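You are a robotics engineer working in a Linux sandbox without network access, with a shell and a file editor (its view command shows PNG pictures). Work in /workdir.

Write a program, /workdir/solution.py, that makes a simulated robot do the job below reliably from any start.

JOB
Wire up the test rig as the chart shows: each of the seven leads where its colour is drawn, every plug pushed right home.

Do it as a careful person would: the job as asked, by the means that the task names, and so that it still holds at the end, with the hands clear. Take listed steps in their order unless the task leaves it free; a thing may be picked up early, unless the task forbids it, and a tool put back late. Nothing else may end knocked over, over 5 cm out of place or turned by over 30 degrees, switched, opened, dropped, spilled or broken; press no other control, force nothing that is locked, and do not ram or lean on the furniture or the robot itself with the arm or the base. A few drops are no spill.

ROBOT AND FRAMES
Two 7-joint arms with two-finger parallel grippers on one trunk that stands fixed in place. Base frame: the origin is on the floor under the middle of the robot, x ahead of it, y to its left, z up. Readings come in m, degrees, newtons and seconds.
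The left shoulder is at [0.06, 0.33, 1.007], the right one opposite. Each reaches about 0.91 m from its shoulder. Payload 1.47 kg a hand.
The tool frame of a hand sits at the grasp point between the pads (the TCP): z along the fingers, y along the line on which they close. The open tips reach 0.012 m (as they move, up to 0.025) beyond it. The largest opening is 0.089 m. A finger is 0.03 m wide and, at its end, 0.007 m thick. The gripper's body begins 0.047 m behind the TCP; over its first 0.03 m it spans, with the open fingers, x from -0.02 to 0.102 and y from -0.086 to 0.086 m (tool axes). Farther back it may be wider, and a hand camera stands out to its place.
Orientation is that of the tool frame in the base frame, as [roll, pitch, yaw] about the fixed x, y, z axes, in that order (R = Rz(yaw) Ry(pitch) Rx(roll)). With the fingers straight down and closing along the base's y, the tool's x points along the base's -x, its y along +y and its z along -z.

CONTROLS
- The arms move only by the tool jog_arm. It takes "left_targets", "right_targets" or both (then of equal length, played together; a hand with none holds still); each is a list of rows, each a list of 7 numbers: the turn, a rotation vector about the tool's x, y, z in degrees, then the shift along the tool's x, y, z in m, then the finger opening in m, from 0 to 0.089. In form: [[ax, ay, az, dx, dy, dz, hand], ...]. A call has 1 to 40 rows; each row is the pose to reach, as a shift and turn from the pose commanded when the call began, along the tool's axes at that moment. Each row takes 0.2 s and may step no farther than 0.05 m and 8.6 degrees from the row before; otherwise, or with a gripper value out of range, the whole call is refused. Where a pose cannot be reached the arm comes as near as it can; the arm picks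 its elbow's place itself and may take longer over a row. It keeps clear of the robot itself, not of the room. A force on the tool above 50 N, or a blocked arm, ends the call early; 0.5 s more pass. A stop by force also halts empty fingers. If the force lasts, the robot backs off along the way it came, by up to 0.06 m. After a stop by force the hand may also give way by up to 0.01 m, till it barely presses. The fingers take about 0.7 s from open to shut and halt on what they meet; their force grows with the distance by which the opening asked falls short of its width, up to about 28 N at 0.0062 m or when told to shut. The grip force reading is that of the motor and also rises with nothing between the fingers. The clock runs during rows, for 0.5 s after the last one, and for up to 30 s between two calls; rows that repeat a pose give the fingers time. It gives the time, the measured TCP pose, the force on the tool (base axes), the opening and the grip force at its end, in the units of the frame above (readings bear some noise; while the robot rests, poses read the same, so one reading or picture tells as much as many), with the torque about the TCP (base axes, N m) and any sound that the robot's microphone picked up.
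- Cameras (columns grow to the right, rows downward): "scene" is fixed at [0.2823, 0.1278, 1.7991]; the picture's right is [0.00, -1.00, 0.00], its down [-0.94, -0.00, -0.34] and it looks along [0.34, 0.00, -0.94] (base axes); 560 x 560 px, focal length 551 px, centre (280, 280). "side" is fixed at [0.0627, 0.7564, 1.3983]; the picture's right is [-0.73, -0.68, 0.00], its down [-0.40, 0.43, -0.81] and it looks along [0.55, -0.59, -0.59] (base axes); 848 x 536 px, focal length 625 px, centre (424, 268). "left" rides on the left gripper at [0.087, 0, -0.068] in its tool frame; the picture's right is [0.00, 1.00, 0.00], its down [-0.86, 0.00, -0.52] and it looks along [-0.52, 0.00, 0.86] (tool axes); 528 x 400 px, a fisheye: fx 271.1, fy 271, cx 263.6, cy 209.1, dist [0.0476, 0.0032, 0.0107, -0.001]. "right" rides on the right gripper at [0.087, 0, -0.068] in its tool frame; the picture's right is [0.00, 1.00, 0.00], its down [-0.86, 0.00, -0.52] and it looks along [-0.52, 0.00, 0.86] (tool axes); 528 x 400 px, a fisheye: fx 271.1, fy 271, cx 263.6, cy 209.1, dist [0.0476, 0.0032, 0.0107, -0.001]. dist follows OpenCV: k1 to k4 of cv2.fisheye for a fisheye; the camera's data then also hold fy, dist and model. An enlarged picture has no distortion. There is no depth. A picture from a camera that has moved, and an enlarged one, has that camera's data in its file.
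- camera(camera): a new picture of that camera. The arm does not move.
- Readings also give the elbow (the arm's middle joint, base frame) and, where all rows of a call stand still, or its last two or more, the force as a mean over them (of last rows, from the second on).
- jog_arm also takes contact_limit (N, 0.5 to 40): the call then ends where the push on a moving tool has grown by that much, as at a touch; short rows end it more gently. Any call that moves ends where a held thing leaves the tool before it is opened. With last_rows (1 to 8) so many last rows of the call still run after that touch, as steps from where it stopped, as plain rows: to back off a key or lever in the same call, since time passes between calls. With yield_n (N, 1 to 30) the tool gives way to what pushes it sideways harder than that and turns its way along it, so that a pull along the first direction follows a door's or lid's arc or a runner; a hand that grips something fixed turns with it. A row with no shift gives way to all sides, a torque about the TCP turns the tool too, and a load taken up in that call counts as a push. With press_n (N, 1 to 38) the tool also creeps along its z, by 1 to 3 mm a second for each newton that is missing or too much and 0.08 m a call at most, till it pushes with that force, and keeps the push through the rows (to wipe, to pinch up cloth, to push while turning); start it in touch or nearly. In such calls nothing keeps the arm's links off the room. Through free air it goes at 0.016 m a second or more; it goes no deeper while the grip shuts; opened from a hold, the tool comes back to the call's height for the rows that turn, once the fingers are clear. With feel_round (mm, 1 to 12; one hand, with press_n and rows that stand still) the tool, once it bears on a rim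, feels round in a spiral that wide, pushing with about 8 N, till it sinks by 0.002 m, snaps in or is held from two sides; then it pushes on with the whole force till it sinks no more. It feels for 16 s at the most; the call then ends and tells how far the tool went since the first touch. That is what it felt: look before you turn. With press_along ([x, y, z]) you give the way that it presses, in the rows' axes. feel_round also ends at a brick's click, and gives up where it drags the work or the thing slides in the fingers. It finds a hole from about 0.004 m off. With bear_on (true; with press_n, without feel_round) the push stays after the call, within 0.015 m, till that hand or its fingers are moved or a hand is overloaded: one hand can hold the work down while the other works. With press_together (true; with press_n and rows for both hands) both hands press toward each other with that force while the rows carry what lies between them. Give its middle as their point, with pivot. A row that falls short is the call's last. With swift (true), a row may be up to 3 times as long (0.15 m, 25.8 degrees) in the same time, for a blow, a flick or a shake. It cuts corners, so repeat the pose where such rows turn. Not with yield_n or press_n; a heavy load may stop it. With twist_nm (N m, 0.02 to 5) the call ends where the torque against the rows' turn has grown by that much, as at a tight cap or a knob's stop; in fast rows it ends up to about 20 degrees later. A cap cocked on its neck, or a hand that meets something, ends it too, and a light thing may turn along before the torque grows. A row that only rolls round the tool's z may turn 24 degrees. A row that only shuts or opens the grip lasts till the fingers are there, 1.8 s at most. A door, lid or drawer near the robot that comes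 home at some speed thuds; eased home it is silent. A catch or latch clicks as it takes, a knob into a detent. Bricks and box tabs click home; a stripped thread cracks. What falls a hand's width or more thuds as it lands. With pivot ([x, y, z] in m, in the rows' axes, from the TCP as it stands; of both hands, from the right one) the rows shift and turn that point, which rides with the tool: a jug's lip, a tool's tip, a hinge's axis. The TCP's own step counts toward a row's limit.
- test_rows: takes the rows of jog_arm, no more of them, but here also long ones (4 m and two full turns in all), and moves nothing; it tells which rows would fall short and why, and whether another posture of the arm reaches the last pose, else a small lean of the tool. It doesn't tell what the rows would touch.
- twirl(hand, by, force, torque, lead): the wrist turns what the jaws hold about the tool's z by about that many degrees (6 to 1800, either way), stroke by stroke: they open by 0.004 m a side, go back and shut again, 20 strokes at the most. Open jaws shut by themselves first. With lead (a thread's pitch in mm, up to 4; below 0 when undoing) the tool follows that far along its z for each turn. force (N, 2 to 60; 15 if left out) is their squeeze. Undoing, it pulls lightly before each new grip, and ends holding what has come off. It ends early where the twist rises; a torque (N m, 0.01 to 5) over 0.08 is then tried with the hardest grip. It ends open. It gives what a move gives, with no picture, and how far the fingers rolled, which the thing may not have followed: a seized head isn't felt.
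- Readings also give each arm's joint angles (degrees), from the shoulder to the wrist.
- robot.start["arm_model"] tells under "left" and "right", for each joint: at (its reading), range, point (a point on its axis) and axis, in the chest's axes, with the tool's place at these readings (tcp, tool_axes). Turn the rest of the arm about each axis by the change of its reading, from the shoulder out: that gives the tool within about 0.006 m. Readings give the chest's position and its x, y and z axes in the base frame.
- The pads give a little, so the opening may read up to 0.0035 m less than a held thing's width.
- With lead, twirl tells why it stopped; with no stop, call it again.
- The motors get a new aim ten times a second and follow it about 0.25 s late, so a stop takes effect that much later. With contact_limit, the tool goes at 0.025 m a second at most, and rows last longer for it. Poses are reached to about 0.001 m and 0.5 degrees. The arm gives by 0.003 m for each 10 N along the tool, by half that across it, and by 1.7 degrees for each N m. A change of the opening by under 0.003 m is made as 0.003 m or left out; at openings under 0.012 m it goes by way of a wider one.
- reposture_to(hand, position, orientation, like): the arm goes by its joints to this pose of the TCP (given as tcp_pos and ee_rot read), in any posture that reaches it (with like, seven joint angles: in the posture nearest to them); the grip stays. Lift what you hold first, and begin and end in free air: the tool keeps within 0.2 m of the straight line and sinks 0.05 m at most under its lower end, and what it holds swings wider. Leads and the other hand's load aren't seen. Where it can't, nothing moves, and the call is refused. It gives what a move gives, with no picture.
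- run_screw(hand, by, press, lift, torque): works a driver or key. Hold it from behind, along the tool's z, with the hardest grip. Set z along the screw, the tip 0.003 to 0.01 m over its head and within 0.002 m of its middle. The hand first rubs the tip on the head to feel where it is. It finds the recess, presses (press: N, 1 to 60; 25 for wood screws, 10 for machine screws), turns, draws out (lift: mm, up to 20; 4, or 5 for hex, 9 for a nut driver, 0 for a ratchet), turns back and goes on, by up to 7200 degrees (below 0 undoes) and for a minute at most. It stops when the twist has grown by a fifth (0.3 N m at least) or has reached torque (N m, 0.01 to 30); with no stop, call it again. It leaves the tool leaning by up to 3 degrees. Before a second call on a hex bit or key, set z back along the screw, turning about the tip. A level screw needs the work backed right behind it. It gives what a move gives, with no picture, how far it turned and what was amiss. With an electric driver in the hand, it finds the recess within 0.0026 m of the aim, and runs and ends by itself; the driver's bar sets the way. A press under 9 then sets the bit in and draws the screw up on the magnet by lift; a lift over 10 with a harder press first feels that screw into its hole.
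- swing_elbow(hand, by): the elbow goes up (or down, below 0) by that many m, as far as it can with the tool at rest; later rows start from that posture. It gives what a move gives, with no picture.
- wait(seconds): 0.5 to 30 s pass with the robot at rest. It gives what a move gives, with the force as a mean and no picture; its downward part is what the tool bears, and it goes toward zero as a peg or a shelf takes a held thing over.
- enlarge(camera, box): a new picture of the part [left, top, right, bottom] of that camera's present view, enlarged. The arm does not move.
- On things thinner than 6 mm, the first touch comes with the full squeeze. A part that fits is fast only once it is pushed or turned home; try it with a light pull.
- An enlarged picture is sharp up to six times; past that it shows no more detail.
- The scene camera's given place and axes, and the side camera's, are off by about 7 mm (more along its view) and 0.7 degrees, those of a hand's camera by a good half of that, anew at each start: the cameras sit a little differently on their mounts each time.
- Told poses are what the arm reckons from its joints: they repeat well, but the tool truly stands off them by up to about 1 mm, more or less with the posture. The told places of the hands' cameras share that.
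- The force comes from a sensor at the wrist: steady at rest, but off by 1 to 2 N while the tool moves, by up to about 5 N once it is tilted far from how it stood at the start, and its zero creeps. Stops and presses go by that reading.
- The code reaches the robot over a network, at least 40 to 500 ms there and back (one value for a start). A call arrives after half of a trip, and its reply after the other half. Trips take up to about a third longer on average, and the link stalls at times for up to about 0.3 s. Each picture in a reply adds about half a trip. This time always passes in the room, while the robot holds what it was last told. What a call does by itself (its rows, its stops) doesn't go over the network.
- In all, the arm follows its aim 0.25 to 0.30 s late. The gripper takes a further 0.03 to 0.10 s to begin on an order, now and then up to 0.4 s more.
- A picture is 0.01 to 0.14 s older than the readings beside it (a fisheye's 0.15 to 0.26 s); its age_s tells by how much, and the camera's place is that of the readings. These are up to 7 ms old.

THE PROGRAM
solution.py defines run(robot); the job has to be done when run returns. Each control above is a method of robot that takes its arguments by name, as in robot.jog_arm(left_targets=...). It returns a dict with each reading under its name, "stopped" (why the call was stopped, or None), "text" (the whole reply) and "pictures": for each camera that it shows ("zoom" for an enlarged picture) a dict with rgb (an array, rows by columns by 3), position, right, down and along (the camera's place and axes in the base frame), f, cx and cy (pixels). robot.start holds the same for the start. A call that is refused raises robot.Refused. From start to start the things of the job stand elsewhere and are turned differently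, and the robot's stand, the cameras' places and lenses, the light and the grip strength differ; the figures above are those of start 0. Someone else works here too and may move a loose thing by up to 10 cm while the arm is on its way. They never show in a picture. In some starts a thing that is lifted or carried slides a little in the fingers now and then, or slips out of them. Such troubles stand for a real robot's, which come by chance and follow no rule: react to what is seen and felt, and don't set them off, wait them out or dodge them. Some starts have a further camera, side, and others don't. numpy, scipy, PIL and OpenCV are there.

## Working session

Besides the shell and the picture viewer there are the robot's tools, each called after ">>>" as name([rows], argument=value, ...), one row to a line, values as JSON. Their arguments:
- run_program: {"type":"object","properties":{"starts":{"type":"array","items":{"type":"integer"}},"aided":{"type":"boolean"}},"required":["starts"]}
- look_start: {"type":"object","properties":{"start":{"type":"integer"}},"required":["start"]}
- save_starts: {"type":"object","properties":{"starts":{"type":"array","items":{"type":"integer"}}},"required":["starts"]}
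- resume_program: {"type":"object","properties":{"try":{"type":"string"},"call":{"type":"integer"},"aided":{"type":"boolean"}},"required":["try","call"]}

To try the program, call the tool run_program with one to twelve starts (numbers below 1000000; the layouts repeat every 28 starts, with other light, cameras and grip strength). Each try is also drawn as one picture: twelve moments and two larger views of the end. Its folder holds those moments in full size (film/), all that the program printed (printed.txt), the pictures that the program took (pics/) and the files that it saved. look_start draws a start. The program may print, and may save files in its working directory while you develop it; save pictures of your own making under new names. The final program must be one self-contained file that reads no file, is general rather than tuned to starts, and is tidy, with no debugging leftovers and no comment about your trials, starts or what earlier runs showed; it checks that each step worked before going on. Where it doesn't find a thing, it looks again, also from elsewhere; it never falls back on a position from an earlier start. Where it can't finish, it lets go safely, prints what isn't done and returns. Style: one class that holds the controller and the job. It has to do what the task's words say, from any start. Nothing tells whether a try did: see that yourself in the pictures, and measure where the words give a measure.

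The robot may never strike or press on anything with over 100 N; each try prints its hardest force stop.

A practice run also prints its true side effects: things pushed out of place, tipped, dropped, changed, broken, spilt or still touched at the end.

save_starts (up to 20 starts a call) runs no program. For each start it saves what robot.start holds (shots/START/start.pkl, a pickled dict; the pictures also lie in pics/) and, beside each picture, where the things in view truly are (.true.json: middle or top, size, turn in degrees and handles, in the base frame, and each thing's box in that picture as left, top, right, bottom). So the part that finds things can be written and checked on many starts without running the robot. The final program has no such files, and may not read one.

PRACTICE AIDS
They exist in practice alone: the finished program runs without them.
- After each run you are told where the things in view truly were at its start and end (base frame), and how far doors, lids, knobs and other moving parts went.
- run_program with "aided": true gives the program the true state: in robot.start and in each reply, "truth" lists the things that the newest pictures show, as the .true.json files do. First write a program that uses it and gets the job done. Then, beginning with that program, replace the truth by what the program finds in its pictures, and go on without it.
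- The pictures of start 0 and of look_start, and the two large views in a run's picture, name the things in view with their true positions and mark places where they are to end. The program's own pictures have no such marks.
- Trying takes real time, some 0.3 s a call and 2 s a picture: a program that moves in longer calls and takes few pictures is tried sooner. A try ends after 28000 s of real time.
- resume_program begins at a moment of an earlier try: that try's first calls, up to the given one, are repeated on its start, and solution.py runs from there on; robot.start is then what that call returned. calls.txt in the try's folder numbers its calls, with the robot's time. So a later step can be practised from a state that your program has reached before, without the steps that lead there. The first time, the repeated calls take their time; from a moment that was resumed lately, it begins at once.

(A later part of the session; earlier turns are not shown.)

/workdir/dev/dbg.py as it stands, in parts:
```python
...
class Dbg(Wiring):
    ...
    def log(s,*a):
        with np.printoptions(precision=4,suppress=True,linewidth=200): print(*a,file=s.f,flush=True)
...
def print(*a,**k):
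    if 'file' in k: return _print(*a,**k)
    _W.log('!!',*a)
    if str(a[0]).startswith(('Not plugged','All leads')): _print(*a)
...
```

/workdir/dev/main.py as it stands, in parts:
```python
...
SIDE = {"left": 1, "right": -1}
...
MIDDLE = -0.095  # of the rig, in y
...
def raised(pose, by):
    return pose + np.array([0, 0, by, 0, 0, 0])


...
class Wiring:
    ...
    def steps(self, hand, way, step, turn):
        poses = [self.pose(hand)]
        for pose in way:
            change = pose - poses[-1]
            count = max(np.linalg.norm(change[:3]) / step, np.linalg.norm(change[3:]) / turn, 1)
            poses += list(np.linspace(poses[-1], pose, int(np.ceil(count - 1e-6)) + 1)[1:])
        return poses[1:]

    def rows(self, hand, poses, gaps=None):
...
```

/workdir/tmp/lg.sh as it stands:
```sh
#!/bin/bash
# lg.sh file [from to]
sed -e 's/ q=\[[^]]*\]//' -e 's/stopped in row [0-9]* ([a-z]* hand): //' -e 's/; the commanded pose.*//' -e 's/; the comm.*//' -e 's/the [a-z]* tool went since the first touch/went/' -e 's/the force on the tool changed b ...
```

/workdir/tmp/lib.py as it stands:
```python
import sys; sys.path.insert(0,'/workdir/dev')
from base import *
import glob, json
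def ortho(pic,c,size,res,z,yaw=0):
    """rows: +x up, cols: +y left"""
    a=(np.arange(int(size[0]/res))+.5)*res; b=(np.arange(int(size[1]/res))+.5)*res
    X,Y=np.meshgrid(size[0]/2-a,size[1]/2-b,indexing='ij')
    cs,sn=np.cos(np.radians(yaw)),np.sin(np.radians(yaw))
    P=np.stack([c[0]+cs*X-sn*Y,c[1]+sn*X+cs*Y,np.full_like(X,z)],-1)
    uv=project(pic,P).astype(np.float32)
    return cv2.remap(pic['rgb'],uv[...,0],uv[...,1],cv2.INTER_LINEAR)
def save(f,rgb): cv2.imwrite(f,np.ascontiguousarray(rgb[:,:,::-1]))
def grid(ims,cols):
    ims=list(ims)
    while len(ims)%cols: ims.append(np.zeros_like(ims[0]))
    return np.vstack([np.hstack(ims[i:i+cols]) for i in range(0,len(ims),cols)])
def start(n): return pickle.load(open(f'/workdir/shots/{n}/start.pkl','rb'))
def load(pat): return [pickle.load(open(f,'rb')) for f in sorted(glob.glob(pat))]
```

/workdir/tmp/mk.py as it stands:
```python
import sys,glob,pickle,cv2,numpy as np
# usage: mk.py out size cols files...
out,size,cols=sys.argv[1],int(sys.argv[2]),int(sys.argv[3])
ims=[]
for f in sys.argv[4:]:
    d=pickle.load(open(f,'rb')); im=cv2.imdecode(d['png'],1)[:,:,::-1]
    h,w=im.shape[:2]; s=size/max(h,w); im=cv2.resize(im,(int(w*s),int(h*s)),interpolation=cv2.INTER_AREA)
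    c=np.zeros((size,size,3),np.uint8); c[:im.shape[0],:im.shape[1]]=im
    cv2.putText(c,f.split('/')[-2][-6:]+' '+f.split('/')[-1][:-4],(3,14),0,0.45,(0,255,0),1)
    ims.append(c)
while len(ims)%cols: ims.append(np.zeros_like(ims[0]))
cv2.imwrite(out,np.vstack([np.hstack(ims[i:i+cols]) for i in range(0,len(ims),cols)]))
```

View /workdir/runs/015_start0/film.png

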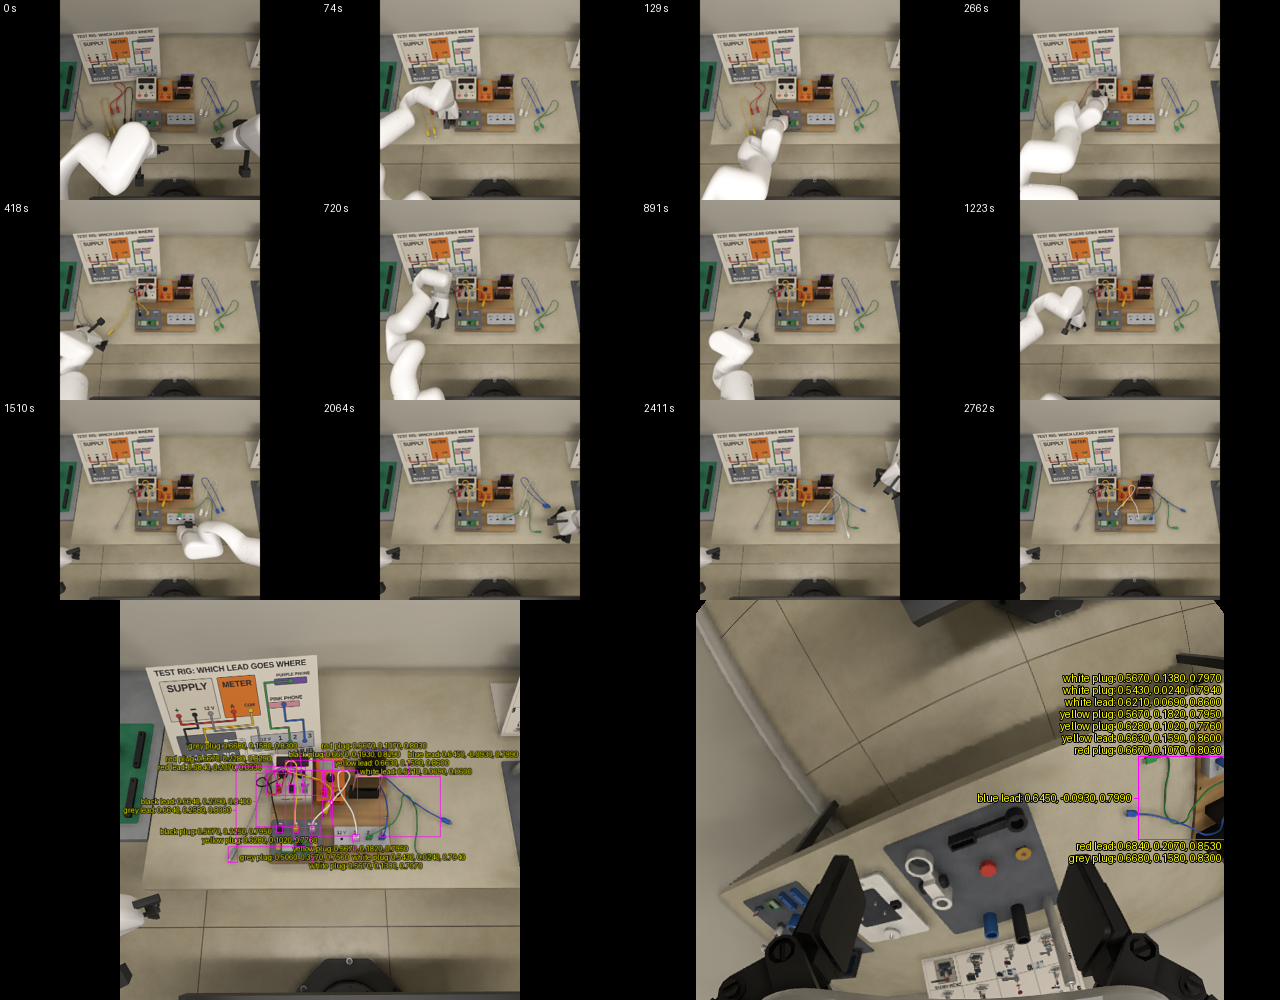

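```bash
cd /workdir; W=190 tmp/lg.sh runs/015_start0/log.txt 20 66; echo ...; W=190 tmp/lg.sh runs/015_start0/log.txt 199 262
```

```text
== black jig - call 25 real 64
  27 t=60 aim<find_plugs l [63.4 261.3 210.7 | 40 -17.8 -0] F=[-0.4, -0.4, 0.2] gap=88.8
  pic 8 find_plugs
  detect (-29,94,0 0 ban 0.92) (-30,129,0 0 ban 0.86) (217,317,0 270 ban 0.65) (216,285,0 90 ban 0.46)
  30 t=65 aim<look_closely l [33.1 93.7 80.7 | 0 -18.2 0] F=[-0.3, -0.1, 0.1] gap=88.8
  pic 9 look_closely
  detect (-29,128,0 0 ban 1.17) (-28,95,0 0 ban 1.09) (35,95,0 180 ban 0.51) (35,128,0 180 ban 0.50)
  plan (np.float64(0.4), array([ -0.0215,   0.0945,   0.    ,   0.    , -20.    ,   0.    ]), 0.022, array([ -0.081,   0.145,   0.   ,   0.   , -20.   ,   0.   ]), True)
  33 t=71 shift<grip_plug l [-22.0 94.4 21.4 | -0 -19.9 0] F=[-0.4, -0.3, 0.3] gap=22.0
  34 t=74 touch_down<shift l [-21.0 94.6 -0.6 | 0 -19.8 -0] F=[0.1, -0.4, 0.5] gap=22.0 TOUCH
  35 t=75 fingers<shift l [-21.0 94.7 -0.5 | 0 -19.8 -0] F=[0.1, -0.3, 0.5] gap=12.0
  36 t=78 shift<grip_plug l [-81.4 145.5 11.7 | -0 -20.3 0] F=[-0.3, -0.5, 0.2] gap=12.0
  37 t=80 touch_down<shift l [-80.2 144.5 0.4 | 0 -19.8 0] F=[-0.6, -0.8, 0.1] gap=12.0 TOUCH
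  38 t=82 fingers<shift l [-80.8 144.8 0.7 | 0 -19.8 0] F=[-0.4, -0.4, 0.5] gap=16.8
  39 t=84 shift<grip_plug l [-80.9 144.6 6.4 | -0 -57.6 -0] F=[-1.8, -0.1, 7.8] gap=16.8
  pic 10 close_on
  detect (-87,143,0 0 ban 1.05) (-50,140,0 172 ban 0.45)
  41 t=88 close_on<close_on l [-80.8 141.5 5.8 | -0 -57.3 -1] F=[-8.1, -3.9, 25.4] gap=12.0
!! close_on failed
  42 t=90 fingers<let_go l [-80.7 141.7 5.8 | -0 -57.4 -1] F=[-0.8, -0.7, 2.3] gap=20.0
  43 t=91 let_go<grip_plug l [-80.5 143.8 45.6 | -0 -56.4 -0] F=[0.0, -1.1, 0.3] gap=20.0
  45 t=93 aim<find_plugs l [-80.5 143.7 45.4 | -0 -56.4 -0] F=[-0.3, -0.9, 0.2] gap=20.0
  46 t=96 aim<find_plugs l [64.4 261.4 211.1 | 40 -17.9 0] F=[-0.5, -0.3, 0.2] gap=88.8
  pic 11 find_plugs
  detect (-87,140,0 0 ban 0.98) (-57,127,0 20 ban 0.83) (216,316,0 270 ban 0.71) (-19,140,0 190 ban 0.51) (216,284,0 90 ban 0.49)
  49 t=100 aim<look_closely l [-26.2 140.7 80.0 | -0 -18.0 -0] F=[0.0, -0.7, 0.6] gap=88.8
  pic 12 look_closely
  detect (-85,140,0 0 ban 1.12) (-55,126,0 24 ban 0.97) (-21,138,0 196 ban 0.67)
  plan (np.float64(0.4), array([ -0.078 ,   0.1405,   0.    ,   0.    , -20.    ,   0.    ]), 0.022, array([ -0.0932,   0.1468,   0.    ,  15.    , -20.    ,   0.    ]), True)
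  52 t=105 shift<grip_plug l [-78.5 140.1 21.4 | -0 -19.7 0] F=[-0.1, -0.2, 0.1] gap=21.6
  53 t=108 touch_down<shift l [-77.9 140.6 -0.6 | 0 -20.2 -0] F=[-0.4, -0.6, 0.5] gap=21.6 TOUCH
  54 t=110 fingers<shift l [-77.9 140.6 -0.6 | 0 -20.2 0] F=[0.0, -0.6, 0.2] gap=12.0
  55 t=112 shift<grip_plug l [-93.7 147.4 11.5 | 15 -19.9 0] F=[0.0, -0.4, 0.0] gap=12.0
  56 t=115 touch_down<shift l [-92.9 146.1 -0.4 | 15 -19.9 0] F=[0.2, -0.4, 0.7] gap=12.0 TOUCH
  57 t=116 fingers<shift l [-92.9 146.1 -0.3 | 15 -19.9 0] F=[0.0, -0.4, 0.5] gap=16.8
  58 t=118 shift<grip_plug l [-93.2 146.6 2.6 | 15 -57.3 -0] F=[-0.2, -0.8, 0.2] gap=16.8
  pic 13 close_on
  detect (-96,146,0 3 ban 1.08) (-62,121,0 187 ban 0.54) (-94,119,0 3 ban 0.46)
  60 t=122 close_on<close_on l [-88.7 148.0 3.1 | 15 -57.2 0] F=[-1.6, -0.6, 8.0] gap=12.0
  61 t=127 push_in<connect l [2.2 43.7 103.2 | 0 33.5 -0] F=[-0.1, -0.2, 0.3] gap=12.0
  62 t=129 push_in<connect l [3.1 43.3 81.5 | 0 33.0 -0] F=[-0.3, 0.0, 0.0] gap=12.0
  pic 14 hover
  64 t=134 press<press l [2.1 42.7 60.5 | 0 42.2 -0] F=[2.2, 0.0, 0.0] gap=12.0 went: [-0.0036, -0.0003, -0.0207] heard: snap SANK
  65 t=136 fingers<push_in l [2.1 42.7 60.3 | 0 41.7 -0] F=[0.3, 0.6, 0.0] gap=18.9
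  66 t=138 push_in<connect l [-51.7 42.7 146.4 | 0 42.0 -0] F=[0.2, 0.4, 0.2] gap=19.2
== black supply - call 66 real 177
  68 t=142 aim<find_plugs l [62.9 261.8 209.5 | 40 -18.2 0] F=[-0.1, -0.4, 0.0] gap=88.8
...
== yellow meter COM call 188 real 616
  190 t=411 aim<find_plugs l [63.8 262.3 210.2 | 40 -18.0 0] F=[-0.3, 0.0, -0.3] gap=88.8
  pic 37 find_plugs
  detect (-86,200,0 320 ban 1.11) (69,-1,10 70 ban 0.89) (81,29,10 250 ban 0.45)
  193 t=418 aim<look_closely l [-133.9 238.6 80.3 | 140 -17.9 0] F=[-0.2, 0.5, -0.2] gap=88.8
  pic 38 look_closely
  detect (-86,200,0 320 ban 1.20) (-33,153,0 136 ban 0.56) (-60,174,0 132 ban 0.53)
  plan (np.float64(2.92), array([ -0.0811,   0.196 ,   0.0037, -40.    , -20.    ,  12.    ]), 0.022, array([ -0.0812,   0.2182,   0.0037, -15.    , -20.    ,  12.    ]), False)
  196 t=427 shift<grip_plug l [-80.6 196.2 25.5 | -40 -19.9 12] F=[-0.4, 0.0, -0.2] gap=21.6
  197 t=430 touch_down<shift l [-81.7 195.9 2.8 | -40 -19.9 12] F=[-0.2, 0.2, 0.0] gap=21.6 TOUCH
  198 t=432 fingers<shift l [-81.4 195.9 3.7 | -40 -19.9 12] F=[-0.8, 0.0, 2.1] gap=12.7
  199 t=434 shift<grip_plug l [-81.4 218.3 14.3 | -15 -20.0 12] F=[-0.2, -0.1, -0.5] gap=12.3
  200 t=437 touch_down<shift l [-80.9 217.8 4.1 | -15 -20.0 12] F=[-0.5, 0.0, 0.2] gap=12.3 TOUCH
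  201 t=438 fingers<shift l [-80.9 217.8 4.1 | -15 -20.0 12] F=[-0.4, -0.2, -0.2] gap=24.1
  202 t=440 shift<grip_plug l [-81.6 218.7 54.6 | -15 -20.2 12] F=[-0.5, 0.2, -0.5] gap=24.1
  204 t=444 aim<find_plugs l [63.5 260.7 210.5 | 40 -18.0 -0] F=[-0.3, 0.3, -0.3] gap=88.8
  pic 39 find_plugs
  detect (-85,215,0 320 ban 1.08) (70,-2,10 70 ban 0.88)
  207 t=450 aim<look_closely l [-131.8 254.2 80.0 | 140 -17.9 0] F=[-0.2, 0.4, -0.5] gap=88.8
  pic 40 look_closely
  detect (-86,216,0 320 ban 1.19) (-32,168,0 136 ban 0.56) (-55,193,0 144 ban 0.53)
  plan (np.float64(2.91), array([ -0.0806,   0.211 ,   0.0037, -40.    , -20.    ,  12.    ]), 0.022, array([ -0.0812,   0.2032,   0.0037, -15.    , -20.    ,  12.    ]), False)
  210 t=459 shift<grip_plug l [-80.9 210.2 25.8 | -40 -19.9 12] F=[-0.3, 0.3, -0.5] gap=21.6
  211 t=462 touch_down<shift l [-80.0 211.8 2.7 | -40 -19.9 12] F=[-0.3, 0.1, 0.1] gap=21.6 TOUCH
  212 t=464 fingers<shift l [-79.9 211.7 3.3 | -40 -19.9 12] F=[-0.8, -0.6, 1.8] gap=12.7
  213 t=467 shift<grip_plug l [-82.1 203.3 14.6 | -15 -19.9 12] F=[-0.4, 0.1, -0.6] gap=12.3
  214 t=469 touch_down<shift l [-80.7 202.5 3.7 | -15 -20.2 12] F=[-0.2, -0.2, -0.1] gap=12.3 TOUCH
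  215 t=470 fingers<shift l [-80.8 202.5 3.7 | -15 -20.2 12] F=[-0.4, -0.2, -0.4] gap=24.1
  216 t=472 shift<grip_plug l [-81.1 204.0 55.0 | -15 -19.9 12] F=[-0.7, -0.2, -0.9] gap=24.1
  218 t=476 aim<find_plugs l [63.3 261.8 208.9 | 40 -18.2 -0] F=[0.0, 0.1, -0.5] gap=88.8
  pic 41 find_plugs
  detect (-85,200,0 330 ban 1.09) (71,-6,10 70 ban 0.65)
  221 t=482 aim<look_closely l [-137.9 231.2 80.6 | 150 -18.0 -0] F=[-0.2, 0.3, -0.2] gap=88.8
  pic 42 look_closely
  detect (-85,200,0 328 ban 1.21) (-28,158,0 140 ban 0.56) (-53,180,0 152 ban 0.52)
  plan (np.float64(0.31), array([ -0.0796,   0.1963,   0.    , -32.    , -20.    ,   0.    ]), 0.022, array([ -0.0812,   0.1882,   0.    , -15.    , -20.    ,   0.    ]), True)
  224 t=492 shift<grip_plug l [-79.8 195.6 22.1 | -32 -19.9 -0] F=[-0.3, 0.0, -0.4] gap=21.6
  225 t=494 touch_down<shift l [-79.6 196.7 -0.3 | -32 -20.2 0] F=[-0.4, -0.1, -0.2] gap=21.6 TOUCH
  226 t=496 fingers<shift l [-79.5 196.6 -0.3 | -32 -20.1 0] F=[-0.5, 0.0, -0.6] gap=12.0
  227 t=499 shift<grip_plug l [-82.1 188.4 11.8 | -15 -20.1 -0] F=[-0.2, -0.1, -0.7] gap=12.0
  228 t=501 touch_down<shift l [-79.9 188.1 -0.5 | -15 -20.1 -0] F=[0.0, 0.1, -0.2] gap=12.0 TOUCH
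  229 t=503 fingers<shift l [-79.9 188.0 -0.4 | -15 -19.6 0] F=[-0.2, 0.2, -0.6] gap=17.2
  230 t=506 shift<grip_plug l [-81.9 188.2 3.4 | -15 -57.2 -0] F=[-0.3, -0.3, -0.3] gap=16.8
  pic 43 close_on
  detect (-82,188,0 -27 ban 1.18)
  232 t=509 close_on<close_on l [-74.0 186.3 3.6 | -15 -57.2 0] F=[-3.2, -0.3, 12.0] gap=12.0
  233 t=515 push_in<connect l [101.6 -113.5 108.7 | 0 33.2 0] F=[0.1, 1.3, -0.4] gap=12.0
!! yellow to meter COM: the left hand did not arrive (out of reach)
  234 t=517 fingers<let_go l [101.8 -113.3 108.9 | 0 33.2 0] F=[0.1, 1.0, -0.4] gap=20.0
  235 t=518 let_go<connect l [101.8 -113.8 158.7 | 0 33.2 0] F=[0.5, 0.9, -0.5] gap=20.0
  237 t=522 aim<find_plugs l [65.3 261.7 210.2 | 40 -17.9 -0] F=[0.0, 0.1, -0.2] gap=88.8
  pic 44 find_plugs
  detect
  240 t=526 aim<find_plugs l [77.6 144.2 209.6 | 60 -18.1 0] F=[0.1, 0.4, -0.6] gap=88.8
  pic 45 find_plugs
  detect (46,-40,10 350 ban 0.94) (151,-65,45 240 ban 0.87) (176,-41,71 170 ban 0.79) (188,-12,71 150 ban 0.73) (94,-98,45 150 ban 0.69)
  243 t=530 aim<look_closely l [73.7 -17.6 153.0 | 40 -8.1 0] F=[-0.1, 0.4, -0.4] gap=88.8
  pic 46 look_closely
  detect (68,-80,10 336 ban 0.93) (18,26,37 224 ban 0.51) (97,-95,45 160 ban 0.50)
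  plan None
!! yellow to meter COM: the yellow plug cannot be reached
  245 t=533 fingers<let_go l [73.7 -17.8 153.4 | 40 -8.1 0] F=[0.2, 0.1, -0.5] gap=88.8
  246 t=534 let_go<connect l [73.9 -17.0 203.4 | 40 -8.1 0] F=[0.1, 0.4, -0.7] gap=88.8
  248 t=538 aim<find_plugs l [62.4 261.2 210.6 | 40 -17.6 0] F=[0.0, 0.0, -0.8] gap=88.8
```

```bash
cd /workdir; for s in 0 1 2 4; do echo "#### $s"; W=170 tmp/lg.sh runs/015_start$s/log.txt | awk '/^==/{job=$2" "$3" "$4; n=0} {l[NR]=$0} /close_on failed/{n++; if(n<=1){print job; for(i=NR-4;i<NR;i++) if (l[i] !~ /aim|touch_down|fingers/) print substr(l[i],1,130)}}'; done
```

```text
#### 0
black jig -
  39 t=84 shift<grip_plug l [-80.9 144.6 6.4 | -0 -57.6 -0] F=[-1.8, -0.1, 7.8] gap=16.8
  pic 10 close_on
  detect (-87,143,0 0 ban 1.05) (-50,140,0 172 ban 0.45)
  41 t=88 close_on<close_on l [-80.8 141.5 5.8 | -0 -57.3 -1] F=[-8.1, -3.9, 25.4] gap=12.0
red supply +
  102 t=219 shift<grip_plug l [-45.8 163.0 4.0 | 30 -56.9 0] F=[-0.4, -0.6, 2.0] gap=17.5
  pic 21 close_on
  detect (-47,162,0 18 ban 0.91)
red meter A
  141 t=305 shift<grip_plug l [-69.3 145.0 3.5 | 0 -56.8 -0] F=[-0.5, -0.2, 0.2] gap=16.8
  pic 28 close_on
  detect (-69,144,0 -8 ban 1.13)
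grey hub 12V
  318 t=680 shift<grip_plug l [-57.5 173.0 3.4 | -15 -56.8 -0] F=[-0.1, -0.4, -0.6] gap=16.8
  pic 61 close_on
  detect (-55,172,0 157 bar 0.75)
green hub 2
  650 t=1438 shift<grip_plug r [-94.2 -347.3 3.5 | 15 -56.7 0] F=[-1.5, 1.0, -1.3] gap=22.0
  pic 118 close_on
  detect (-98,-345,0 15 A 1.18) (-66,-340,0 183 A 0.46)
white hub 1
  1020 t=2292 shift<grip_plug r [-82.0 -294.1 3.5 | -30 -56.9 0] F=[0.1, 2.0, -0.7] gap=22.0 stops so far: 1, the hardest at 62 N
  pic 186 close_on
  detect (-79,-292,0 -18 A 0.48)
white jig DATA
  1073 t=2404 shift<grip_plug r [-93.3 -320.6 3.3 | -0 -56.9 -0] F=[-1.1, 1.9, -1.0] gap=17.9 stops so far: 1, the hardest at 62 N
  pic 195 close_on
  detect (-101,-318,0 0 C 0.59)
#### 1
red supply +
  91 t=140 shift<grip_plug l [-20.9 162.0 3.5 | 15 -56.9 -0] F=[0.3, -0.4, 0.4] gap=16.8
  pic 23 close_on
  detect (-23,164,0 3 ban 1.14) (9,168,0 183 ban 0.46)
white jig DATA
  886 t=1730 shift<grip_plug r [-34.0 -306.7 3.3 | -15 -56.8 0] F=[0.5, 0.5, 0.0] gap=18.0 stops so far: 1, the hardest at 50 N
  pic 176 close_on
  detect (-28,-308,0 177 C 0.54)
#### 2
black supply -
  64 t=141 shift<grip_plug l [-70.3 104.9 3.8 | 45 -56.8 -0] F=[3.3, -1.4, 0.3] gap=16.4
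  pic 13 close_on
  detect
green hub 2
  430 t=887 shift<grip_plug r [-81.8 -398.5 3.9 | -30 -57.2 -0] F=[-1.3, 0.3, -0.4] gap=22.1
  pic 101 close_on
  detect (-87,-398,0 162 A 0.76)
blue hub 3
  523 t=1097 shift<grip_plug r [-94.0 -367.8 3.9 | -30 -57.1 -0] F=[-1.6, 0.5, -0.5] gap=21.6
  pic 120 close_on
  detect (-98,-367,0 162 A 0.77)
blue pink phone
  596 t=1262 shift<grip_plug r [-93.7 -353.8 3.3 | -30 -57.1 -0] F=[-1.3, 0.2, -0.1] gap=18.1
  pic 133 close_on
  detect (-101,-351,0 162 C 0.65)
white jig DATA
  775 t=1637 shift<grip_plug r [-82.1 -292.9 3.4 | -30 -56.9 0] F=[-0.8, 0.2, 0.2] gap=18.1
  pic 178 close_on
  detect
#### 4
blue pink phone
  551 t=1183 shift<grip_plug r [-33.3 -438.4 3.1 | 15 -56.8 0] F=[-2.2, -0.7, 2.7] gap=18.1
  pic 130 close_on
  detect (-39,-439,0 27 C 0.69)
  553 t=1188 close_on<close_on r [-31.4 -437.5 0.7 | 15 -57.5 0] F=[-1.7, -0.4, 6.5] gap=8.1
white hub 1
  595 t=1305 shift<grip_plug r [-93.7 -333.4 3.7 | 15 -57.2 -0] F=[-2.2, -0.6, 2.5] gap=21.8
  pic 137 close_on
  detect
white jig DATA
  866 t=1964 shift<grip_plug r [-81.3 -306.9 3.2 | -15 -57.1 -0] F=[-1.2, -0.2, 2.1] gap=18.1
  pic 198 close_on
  detect
```

```bash
cd /workdir; r=runs/015_start; python tmp/mk.py tmp/a.png 300 5 ${r}0/p{010,021,028,061,118,186,195}_* ${r}1/p{023,176}_* ${r}2/p{013,101,120,133,178}_* ${r}4/p{130,137,198}_*
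```

```text
(no output)
```

View /workdir/tmp/a.png

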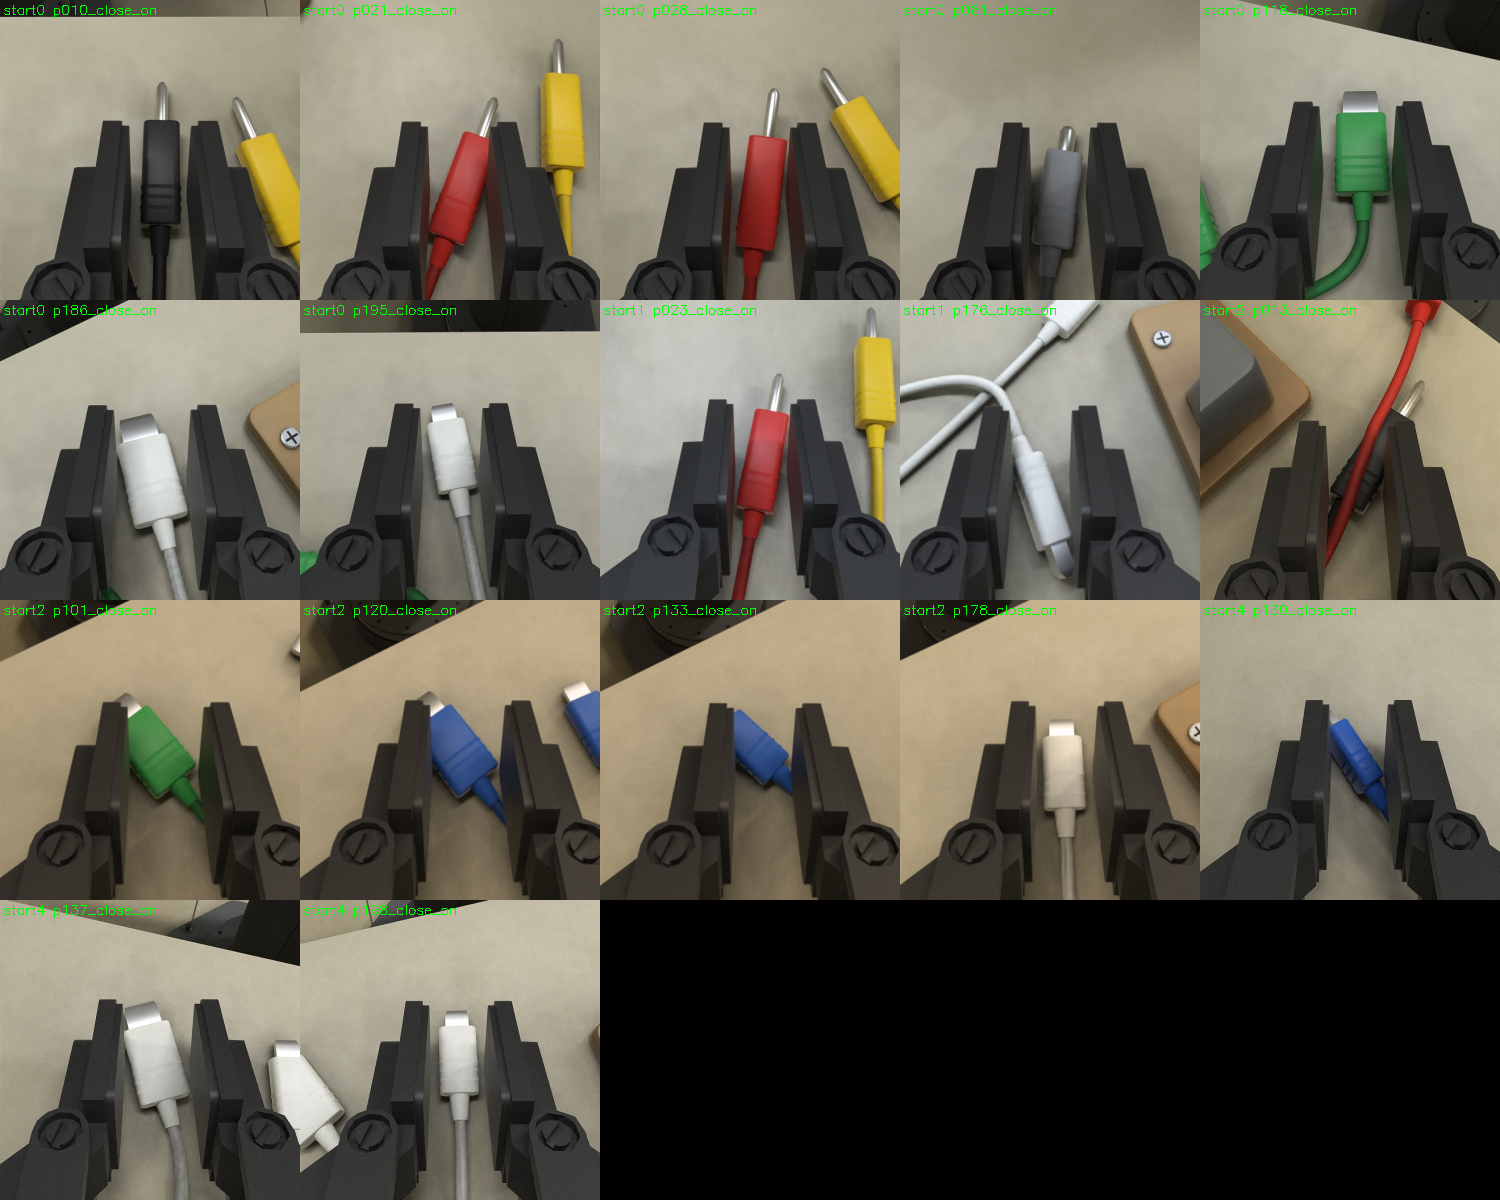

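```bash
cd /workdir; f() { W=150 tmp/lg.sh runs/015_start$1/log.txt $2 $3 | grep -v -E 'aim<|fingers<|touch_down<|let_go' | sed 's/np.float64//g; s/array//g; s/  */ /g'; }; echo S0; f 0 972 980; f 0 1013 1037; f 0 1071 1079; f 0 1325 1368; echo S1; f 1 40 48; f 1 166 200;  f 1 483 520; echo S2; f 2 144 158; f 2 219 238; f 2 261 269; f 2 529 537; f 2 758 769; echo S4; f 4 253 261; f 4 509 517
```

```text
S0
== green purple phone call 887 real 2957
 pic 158 find_plugs
 detect (-84,-377,0 90 C 1.08) (20,-255,10 310 C 0.49) (-78,-344,0 250 C 0.46) (42,-282,0 130 C 0.46)
 pic 159 look_closely
 detect (-83,-378,0 88 C 1.18) (-78,-345,0 252 C 0.53) (-16,-342,0 168 C 0.53) (-62,-334,0 352 C 0.48)
 plan None
!! green to purple phone: the green plug cannot be reached
== blue hub 3 call 919 real 3029
 pic 166 find_plugs
 detect (62,-430,0 50 A 0.91) (63,-450,0 40 C 0.90)
 pic 167 look_closely
 detect (63,-431,0 48 A 1.04) (63,-452,0 40 C 1.02) (112,-377,0 228 C 0.54) (133,-396,0 212 C 0.52) (86,-409,0 216 C 0.50)
 plan ((4.73), ([ 0.0672, -0.4258, 0.0077, 48. , -20. , -22. ]), 0.027000000000000003, ([ -0.0692, -0.4382, 0.00
 927 t=2087 shift<grip_plug r [67.8 -425.6 29.5 | 48 -20.0 -23] F=[-2.3, -1.1, -0.2] gap=26.8 stops so far: 1, the hardest at 62 N
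!! blue to hub 3: the fingers shut on nothing
 pic 168 find_plugs
 detect (67,-437,0 50 A 0.95) (69,-458,0 40 C 0.90)
 pic 169 look_closely
 detect (68,-438,0 48 A 1.08) (70,-460,0 44 C 1.07) (115,-384,0 232 C 0.53) (134,-400,0 220 C 0.52) (91,-416,0 216 C 0.49)
 plan ((4.78), ([ 0.0762, -0.4288, 0.0077, 48. , -8. , -22. ]), 0.027000000000000003, ([ -0.0634, -0.4366, 0.00
 939 t=2117 shift<grip_plug r [76.2 -429.3 29.9 | 48 -8.1 -22] F=[-2.0, -1.7, 0.4] gap=26.8 stops so far: 1, the hardest at 62 N
!! blue to hub 3: the fingers shut on nothing
== blue pink phone call 974 real 3228
 pic 176 find_plugs
 detect (37,-415,0 80 C 0.85) (-2,-192,36 180 C 0.71) (22,-178,10 350 C 0.65) (58,-181,10 180 C 0.52) (84,-188,10 170 C 0.51)
 pic 177 look_closely
 detect (38,-417,0 80 C 0.87) (48,-347,0 264 C 0.54) (45,-385,0 252 C 0.49)
 plan None
!! blue to pink phone: the blue plug cannot be reached
 pic 217 find_plugs
 detect (-100,-321,0 10 C 0.84) (34,-282,0 10 C 0.45)
 pic 218 look_closely
 detect (-100,-321,0 12 C 0.98)
 plan ((0.2), ([ -0.0932, -0.3195, 0. , 12. , -20. , 0. ]), 0.023, ([ -0.093, -0.32 , 0. , 0. , -20. 
 1205 t=2652 shift<grip_plug r [-92.4 -319.5 22.2 | 12 -20.0 -0] F=[-0.7, 0.5, -0.2] gap=22.7 stops so far: 1, the hardest at 62 N
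 1208 t=2660 shift<grip_plug r [-93.2 -319.6 11.9 | 0 -20.0 -0] F=[-0.6, 0.7, -0.4] gap=13.3 stops so far: 1, the hardest at 62 N
 1211 t=2666 shift<grip_plug r [-93.1 -319.2 4.0 | 0 -57.0 0] F=[-0.8, 1.6, -0.7] gap=17.9 stops so far: 1, the hardest at 62 N
 pic 219 close_on
 detect (-99,-318,0 0 C 0.60)
 1213 t=2670 close_on<close_on r [-91.0 -320.0 0.7 | 0 -57.1 -0] F=[-1.5, 1.0, 5.0] gap=13.3 stops so far: 1, the hardest at 62 N
 1214 t=2676 push_in<connect r [3.0 -43.4 89.6 | -0 33.2 -0] F=[-0.1, -1.8, 1.4] gap=13.3 stops so far: 1, the hardest at 62 N
 1215 t=2678 push_in<connect r [4.3 -44.0 67.2 | 0 32.7 0] F=[0.3, -1.4, 1.6] gap=13.3 stops so far: 1, the hardest at 62 N
 pic 220 hover
 1217 t=2690 press<press r [3.0 -43.0 54.7 | -2 36.9 0] F=[0.4, -2.3, 2.6] gap=13.3 went: [-0.0015, 0.0002, -0.0073] stops so far: 1, the hardest at 
 1218 t=2693 press<press r [2.8 -43.0 54.8 | -2 37.3 0] F=[-8.7, -13.2, 25.9] gap=13.3 stops so far: 1, the hardest at 62 N
 1220 t=2696 push_in<connect r [4.3 -41.7 53.4 | -0 33.5 0] F=[-4.2, -4.7, 20.7] gap=15.2 stops so far: 1, the hardest at 62 N
 1222 t=2700 press<press r [4.2 -42.8 53.3 | -0 33.5 0] F=[-7.4, -9.1, 25.8] gap=13.3 stops so far: 1, the hardest at 62 N
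 1223 t=2701 push_in<connect r [4.2 -42.9 53.3 | -0 33.2 0] F=[0.6, -0.3, 7.3] gap=13.3 stops so far: 1, the hardest at 62 N
!! white to jig DATA: the right hand did not arrive (out of reach)
 pic 221 find_plugs
 detect
 pic 222 find_plugs
 detect (69,-54,10 210 C 0.56) (19,-89,10 40 C 0.49)
 pic 223 look_closely
 detect (53,15,10 0 C 0.77) (36,-82,10 276 C 0.76) (1,-78,10 0 C 0.75) (33,-128,10 132 C 0.70) (0,-94,10 348 C 0.64)
 pic 224 look_closely
 detect (-55,-84,10 264 C 0.76) (74,-102,10 148 C 0.75) (37,-73,10 316 C 0.70) (-28,-82,10 168 C 0.70) (-61,-121,10 80 C 0.65)
 plan None
!! white to jig DATA: the white plug cannot be reached
S1
== black supply - call 45 real 111
 pic 13 find_plugs
 detect (-20,80,0 0 ban 1.05) (12,81,0 190 ban 0.46)
 pic 14 look_closely
 detect (-19,79,0 356 ban 1.13) (44,79,0 184 ban 0.53)
 plan None
!! black to supply -: the black plug cannot be reached
== yellow meter COM call 155 real 409
 pic 36 find_plugs
 detect (-64,221,0 310 ban 1.08) (68,-2,10 70 ban 0.89) (80,28,10 250 ban 0.47)
 pic 37 look_closely
 detect (-64,220,0 308 ban 1.19) (-22,168,0 128 ban 0.55) (-40,194,0 136 ban 0.49)
 plan ((3.03), ([ -0.0678, 0.2255, 0. , 128. , -20. , 0. ]), 0.022, ([ -0.0708, 0.2368, 0. , 165. , -
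 163 t=277 shift<grip_plug l [-68.4 225.2 21.1 | 128 -19.8 0] F=[0.7, 0.0, -0.3] gap=21.6
 166 t=284 shift<grip_plug l [-70.8 237.4 12.2 | 165 -19.9 0] F=[0.6, 0.2, -0.1] gap=12.0
 169 t=288 shift<grip_plug l [-70.9 236.7 51.9 | 165 -19.9 -0] F=[0.7, 0.4, 0.1] gap=24.0
 pic 38 find_plugs
 detect (-62,232,0 320 ban 1.01) (69,-2,10 70 ban 0.89)
 pic 39 look_closely
 detect (-62,233,0 316 ban 1.21) (-15,182,0 128 ban 0.55) (-34,208,0 140 ban 0.51)
 plan ((2.99), ([ -0.0665, 0.2374, 0. , 136. , -20. , 0. ]), 0.022, ([ -0.0948, 0.2368, 0. , 165. , -
 177 t=304 shift<grip_plug l [-67.2 237.5 22.5 | 136 -20.0 0] F=[0.8, 0.2, 0.4] gap=21.6
 180 t=311 shift<grip_plug l [-95.2 236.6 11.9 | 165 -19.6 0] F=[0.6, 0.2, 0.2] gap=12.0
 183 t=316 shift<grip_plug l [-95.8 237.2 51.2 | 165 -20.0 0] F=[0.7, 0.3, 0.4] gap=24.0
 pic 40 find_plugs
 detect (-85,234,0 320 ban 1.07) (62,-1,10 70 ban 0.93) (72,35,10 260 ban 0.77) (81,59,10 250 ban 0.46)
 pic 41 look_closely
 detect (-85,234,0 320 ban 1.20) (-36,187,0 132 ban 0.55) (-57,212,0 144 ban 0.49)
== grey hub 12V call 465 real 1295
 pic 80 find_plugs
 detect (84,245,0 290 bar 1.02) (139,137,0 130 bar 0.56) (-76,-2,10 90 bar 0.51) (-76,40,10 270 bar 0.50) (98,214,0 120 bar 0.49)
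 pic 81 look_closely
 detect (83,245,0 292 bar 1.16) (108,179,0 108 bar 0.51) (98,214,0 120 bar 0.50)
 plan ((3.65), ([ 0.0809, 0.2515, 0. , 112. , -20. , 0. ]), 0.022, ([ -0.0348, 0.1918, 0. , 165. , -
 473 t=903 shift<grip_plug l [81.7 250.7 21.6 | 112 -20.0 -0] F=[0.2, 0.4, 0.3] gap=21.6
 476 t=910 shift<grip_plug l [-35.2 191.8 12.7 | 165 -19.9 0] F=[0.4, 0.5, 0.5] gap=12.0
 479 t=915 shift<grip_plug l [-34.4 192.6 51.5 | 165 -19.9 -0] F=[0.4, 0.7, 0.5] gap=24.0
 pic 82 find_plugs
 detect (-26,187,0 330 bar 1.09) (-77,40,10 270 bar 0.55) (-77,-1,10 90 bar 0.53) (67,125,0 340 bar 0.48) (5,170,0 150 bar 0.48)
 pic 83 look_closely
 detect (-25,187,0 328 bar 1.17) (33,148,0 144 bar 0.53) (5,171,0 156 bar 0.51)
 plan ((2.93), ([ -0.0196, 0.1833, 0.0037, -32. , -20. , 12. ]), 0.022, ([ -0.0212, 0.1882, 0.0037, -15. , -
 487 t=937 shift<grip_plug l [-18.9 183.9 25.0 | -32 -20.1 13] F=[-0.2, 0.4, 1.2] gap=21.6
 490 t=944 shift<grip_plug l [-21.6 188.3 15.3 | -15 -20.0 12] F=[-0.3, 0.1, 0.9] gap=12.4
 493 t=948 shift<grip_plug l [-21.1 188.1 55.8 | -15 -20.2 12] F=[-0.2, 0.0, 1.2] gap=24.0
 pic 84 find_plugs
 detect (-26,188,0 330 bar 1.09) (-76,40,10 270 bar 0.48) (-76,-2,10 90 bar 0.48) (42,140,0 140 bar 0.48) (77,126,0 160 bar 0.47)
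 pic 85 look_closely
 detect (-26,188,0 328 bar 1.17) (33,148,0 144 bar 0.53) (4,172,0 152 bar 0.51)
 plan ((2.9), ([ -0.0201, 0.1838, 0.0037, -32. , -20. , 12. ]), 0.022, ([ -0.0212, 0.1882, 0.0037, -15. , -2
 501 t=966 shift<grip_plug l [-20.0 183.3 25.6 | -32 -20.0 12] F=[-0.2, 0.0, 1.3] gap=21.6
S2
== red meter A call 133 real 502
 pic 27 find_plugs
 detect (128,-3,71 60 ban 0.81) (113,30,71 140 ban 0.76) (137,51,71 290 ban 0.70) (110,78,0 150 ban 0.61) (84,101,0 310 ban 0.59)
 pic 28 look_closely
 detect (108,80,0 144 ban 0.66) (77,105,0 320 ban 0.62) (136,14,90 68 ban 0.61) (164,85,0 132 ban 0.58) (109,119,0 340 ban 0.57)
 pic 29 look_closely
 detect (110,78,0 144 ban 0.66) (78,104,0 320 ban 0.62) (151,103,0 160 ban 0.61) (110,118,0 340 ban 0.58)
 pic 30 look_closely
 detect (126,-12,71 60 ban 0.93) (151,35,90 244 ban 0.56) (91,64,71 300 ban 0.53)
 plan None
!! red to meter A: the red plug cannot be reached
 200 t=422 shift<grip_plug l [-94.1 163.7 11.4 | 30 -19.7 0] F=[0.6, -0.4, 0.1] gap=12.0
 203 t=429 shift<grip_plug l [-94.0 163.1 3.5 | 30 -57.0 -0] F=[3.3, -1.6, -0.5] gap=16.8
 pic 45 close_on
 detect (-100,162,0 18 ban 1.17)
 205 t=433 close_on<close_on l [-93.5 164.1 3.7 | 30 -57.1 -0] F=[1.3, -0.2, 10.6] gap=12.0
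 206 t=439 push_in<connect l [2.5 -0.6 100.6 | 0 33.1 0] F=[-0.6, -0.3, -0.7] gap=12.0
!! yellow to jig +: the left hand did not arrive (out of reach)
 pic 46 find_plugs
 detect (5,252,0 290 ban 1.03) (66,20,10 200 ban 0.76) (138,74,0 150 ban 0.67) (15,22,37 200 ban 0.58) (-11,0,37 90 ban 0.55)
 pic 47 look_closely
 detect (5,253,0 288 ban 1.18) (21,187,0 100 ban 0.59) (17,219,0 112 ban 0.52)
 plan None
!! yellow to jig +: the yellow plug cannot be reached
== yellow meter COM call 232 real 746
 pic 52 find_plugs
 detect (5,252,0 290 ban 1.02) (66,19,10 200 ban 0.80) (138,74,0 150 ban 0.66) (-11,0,37 90 ban 0.57) (15,22,37 200 ban 0.55)
 pic 53 look_closely
 detect (5,253,0 288 ban 1.18) (21,187,0 100 ban 0.59) (17,219,0 112 ban 0.52)
 plan None
!! yellow to meter COM: the yellow plug cannot be reached
== green purple phone call 477 real 1502
 pic 110 find_plugs
 detect (38,-487,0 90 C 1.02)
 pic 111 look_closely
 detect (39,-485,0 84 C 1.17) (45,-418,0 264 C 0.51) (39,-453,0 276 C 0.49)
 plan None
!! green to purple phone: the green plug cannot be reached
== white hub 1 call 678 real 2185
 pic 155 find_plugs
 detect (-12,-305,0 340 C 0.95) (8,-277,0 330 A 0.92)
 pic 156 look_closely
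 detect (-10,-304,0 340 C 1.01) (2,-272,0 336 A 0.97)
 plan ((6.4), ([ 0.0033, -0.2733, 0.0067, -24. , -35. , 22. ]), 0.022000000000000002, ([ -0.0863, -0.291 , 0.006
 686 t=1451 shift<grip_plug r [3.3 -272.7 27.8 | -24 -34.9 22] F=[-0.8, -0.9, -0.3] gap=22.1
!! white to hub 1: the fingers shut on nothing
S4
== yellow meter COM call 244 real 727
 pic 56 find_plugs
 detect (28,251,0 280 ban 1.11) (117,59,71 210 ban 0.52) (86,72,0 130 ban 0.50) (83,35,71 40 ban 0.50) (31,213,0 90 ban 0.48)
 pic 57 look_closely
 detect (28,252,0 280 ban 1.19) (35,186,0 92 ban 0.58) (34,218,0 104 ban 0.47)
 plan None
!! yellow to meter COM: the yellow plug cannot be reached
== green purple phone call 483 real 1455
 pic 116 find_plugs
 detect (20,-483,0 70 C 1.06) (37,-183,10 310 C 0.55)
 pic 117 look_closely
 detect (22,-483,0 76 C 1.19) (37,-414,0 260 C 0.53) (32,-453,0 248 C 0.50)
 plan None
!! green to purple phone: the green plug cannot be reached
```

```bash
cd /workdir; ls tmp dev; python - <<'E'
import sys; sys.path.insert(0,'tmp')
from lib import start
import numpy as np
s=start(0)
for h in ('left',):
    for k,v in s['arm_model'][h].items(): print(k,np.round(v,3).tolist() if not isinstance(v,str) else v)
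print(s['arm_model']['right']['range'])
E
grep -E 'shift<grip_plug|push_in<' runs/015_start1/log.txt | sed -n '1,400p' | awk 'NR%9==0' | sed 's/F=.*q=/q=/' | cut -c1-130 | head -24
```

```text
dev:
base.py
dbg.py
e1.py
e2.py
e3.py
e4.py
e5.py
e6.py
e7.py
main.py
main_v1.py
mkexp.py
x1.py
x2.py

tmp:
a.png
a1.py
a10.py
a11.py
a12.py
a13.py
a2.py
a3.py
a4.py
a5.py
a6.py
a7.py
a8.py
a9.py
b.png
ik2.py
ikt.py
lg.sh
lib.py
m.png
m0.png
m1.png
m2.png
m3.png
mk.py
mo.py
mont.py
obs.pkl
pk.py
pl.py
rigf.py
rigs.pkl
t1.py
t10.py
t11.py
t12.py
t2.py
t3.py
t4.py
t5.py
t6.py
t7.py
t8.py
t9.py
tri.py
at [61.05, -32.55, -23.3, 120.62, -12.36, 89.78, -138.98]
range [[-175.0, 175.0], [-116.0, 118.0], [-175.0, 175.0], [-3.0, 181.0], [-175.0, 175.0], [-95.0, 178.0], [-175.0, 175.0]]
point [[0.06, 0.33, 0.0], [0.06, 0.33, 0.0], [-0.016, 0.468, 0.247], [0.022, 0.442, 0.273], [0.291, 0.229, 0.347], [0.291, 0.229, 0.347], [0.348, 0.179, 0.25]]
axis [[0.0, 0.0, -1.0], [0.875, 0.484, 0.0], [0.26, -0.471, -0.843], [0.642, 0.736, -0.213], [-0.753, 0.658, 0.004], [0.658, 0.753, 0.001], [-0.001, -0.001, 1.0]]
  108 t=167 shift<grip_plug l [-21.1 131.9 3.2 | 15 -56.7 0] q=[-30, 69, 41, 61, -20, 116, -156]
  138 t=234 push_in<connect l [55.5 -77.7 156.2 | 1 35.8 0] q=[113, -42, -83, 135, -90, 52, -95]
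  183 t=316 shift<grip_plug l [-95.8 237.2 51.2 | 165 -20.0 0] q=[41, -19, -72, 157, -12, 15, -35]
  225 t=403 shift<grip_plug l [-93.8 233.2 55.1 | -15 -19.8 12] q=[91, -37, -95, 131, -54, 78, -164]
  269 t=486 shift<grip_plug l [-106.6 221.5 51.2 | 165 -19.9 0] q=[-158, 14, 133, 160, 10, 15, -49]
  313 t=578 shift<grip_plug l [-93.0 232.3 56.2 | -15 -19.8 12] q=[-89, 34, 84, 131, -53, 76, -166]
  355 t=658 shift<grip_plug l [-106.9 222.2 51.5 | 165 -20.0 0] q=[-158, 14, 133, 160, 10, 15, -49]
  399 t=752 shift<grip_plug l [-93.7 233.6 55.3 | -15 -20.1 12] q=[-88, 35, 84, 131, -53, 76, -165]
  441 t=840 shift<grip_plug l [-94.2 202.8 54.9 | -15 -20.0 12] q=[-86, 34, 85, 132, -51, 76, -162]
  479 t=915 shift<grip_plug l [-34.4 192.6 51.5 | 165 -19.9 -0] q=[-28, 0, 16, 148, 32, 16, -57]
  521 t=1007 shift<grip_plug l [-21.0 188.8 56.0 | -15 -20.1 12] q=[-65, 39, 71, 116, -51, 81, -162]
  644 t=1217 shift<grip_plug r [-81.3 -395.7 11.9 | -30 -20.0 0] q=[-55, 56, 78, 126, -45, 63, -99]
  673 t=1285 push_in<connect r [186.3 -208.7 179.4 | 0 33.0 0] q=[-6, 46, 58, 85, -73, 56, -108]
  711 t=1383 shift<grip_plug r [-33.1 -438.3 13.1 | 15 -19.8 0] q=[-30, 35, 51, 114, -27, 67, -158] stops so far: 1, the hardest a
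  753 t=1476 push_in<connect r [-21.0 -159.1 92.4 | -0 33.0 0] q=[18, 23, 35, 117, -68, 41, -79] stops so far: 1, the hardest at 5Traceback (most recent call last):
  File "<stdin>", line 6, in <module>
    return _wrapfunc(a, 'round', decimals=decimals, out=out)
    return _wrapit(obj, method, *args, **kwds)
    result = getattr(arr, method)(*args, **kwds)
numpy._core._exceptions._UFuncOutputCastingError: Cannot cast ufunc 'multiply' output from dtype('float64') to dtype('bool') with casting rule 'same_kind'
```

```bash
cd /workdir; cat dev/mkexp.py; ls runs/015_start4/state*|head -3; cat > dev/x3.py <<'E'
def exp(w):
    def test(hand,way):
        poses=w.steps(hand,way,0.25,40.0)[:40]
        t=w.robot.test_rows(**w.rows(hand,poses))['text']
        return 'ok' if 'fall short' not in t else f'[{len(poses)}] '+t[:230].replace('\n',' ')
    for hand,socks in (('left',['jig -','supply +','meter COM','hub 12V']),('right',['hub 3','jig DATA','pink phone','purple phone'])):
        side=SIDE[hand]
        for ox,oy in ((0.466,0.032),(0.466,0.232),(0.616,0.032),(0.616,0.232)):
            w.origin=np.array([ox,oy,0.75])
            pick=np.array([-0.04,MIDDLE+side*0.27,0.016,180*side,30,0])
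            for s in socks:
                end=np.array([*(w.sockets[s]+[-0.01,0,0.003]),180*side,-60,0])
                w.log(hand,ox,oy,s,test(hand,[raised(pick,0.08),pick,raised(pick,0.16),raised(end,0.1),end]))
            for place,yaw in (((-0.12,0.2),0),((0.05,0.2),-25),((0.05,0.45),0),((0.0,0.35),-80),((0.08,0.35),-120),((-0.05,0.3),50),((-0.12,0.45),-30)):
                pick=np.array([place[0],MIDDLE+side*place[1],0.016,(180+yaw)*side,30,0])
                w.log(hand,ox,oy,place,yaw,test(hand,[raised(pick,0.08),pick]))
E
python dev/mkexp.py runs/015_start4/state_0031.pkl dev/x3.py
```

```text
"""mkexp.py state.pkl exp.py : builds solution.py that resumes with the given state and runs exp(w)"""
import sys,pickle,base64,zlib,numpy as np
st=pickle.load(open(sys.argv[1],'rb'))
for h in st['lens']:
    st['lens'][h]=dict(st['lens'][h],rgb=np.zeros_like(st['lens'][h]['rgb']))
blob=base64.b64encode(zlib.compress(pickle.dumps(st))).decode()
src=open('/workdir/dev/main.py').read()+open('/workdir/dev/dbg.py').read()+open(sys.argv[2]).read()
src+=f'''
BLOB="{blob}"
def run(robot):
    import base64,zlib
    st=_pickle.loads(zlib.decompress(base64.b64decode(BLOB)))
    robot.start=dict(robot.start,pictures=st['lens'],arm_model={{h:dict(point=st['joints'][h]) for h in SIDE}})
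    global _W
    _W=w=Dbg(robot); w.__dict__.update(st)
    try: exp(w)
    except Exception: w.log(_tb.format_exc()); print(_tb.format_exc()[-600:])
    w.log('END real',round(_time.time()-w.t0))
'''
open('/workdir/solution.py','w').write(src)
runs/015_start4/state_0031.pkl
runs/015_start4/state_0053.pkl
runs/015_start4/state_0155.pkl
```

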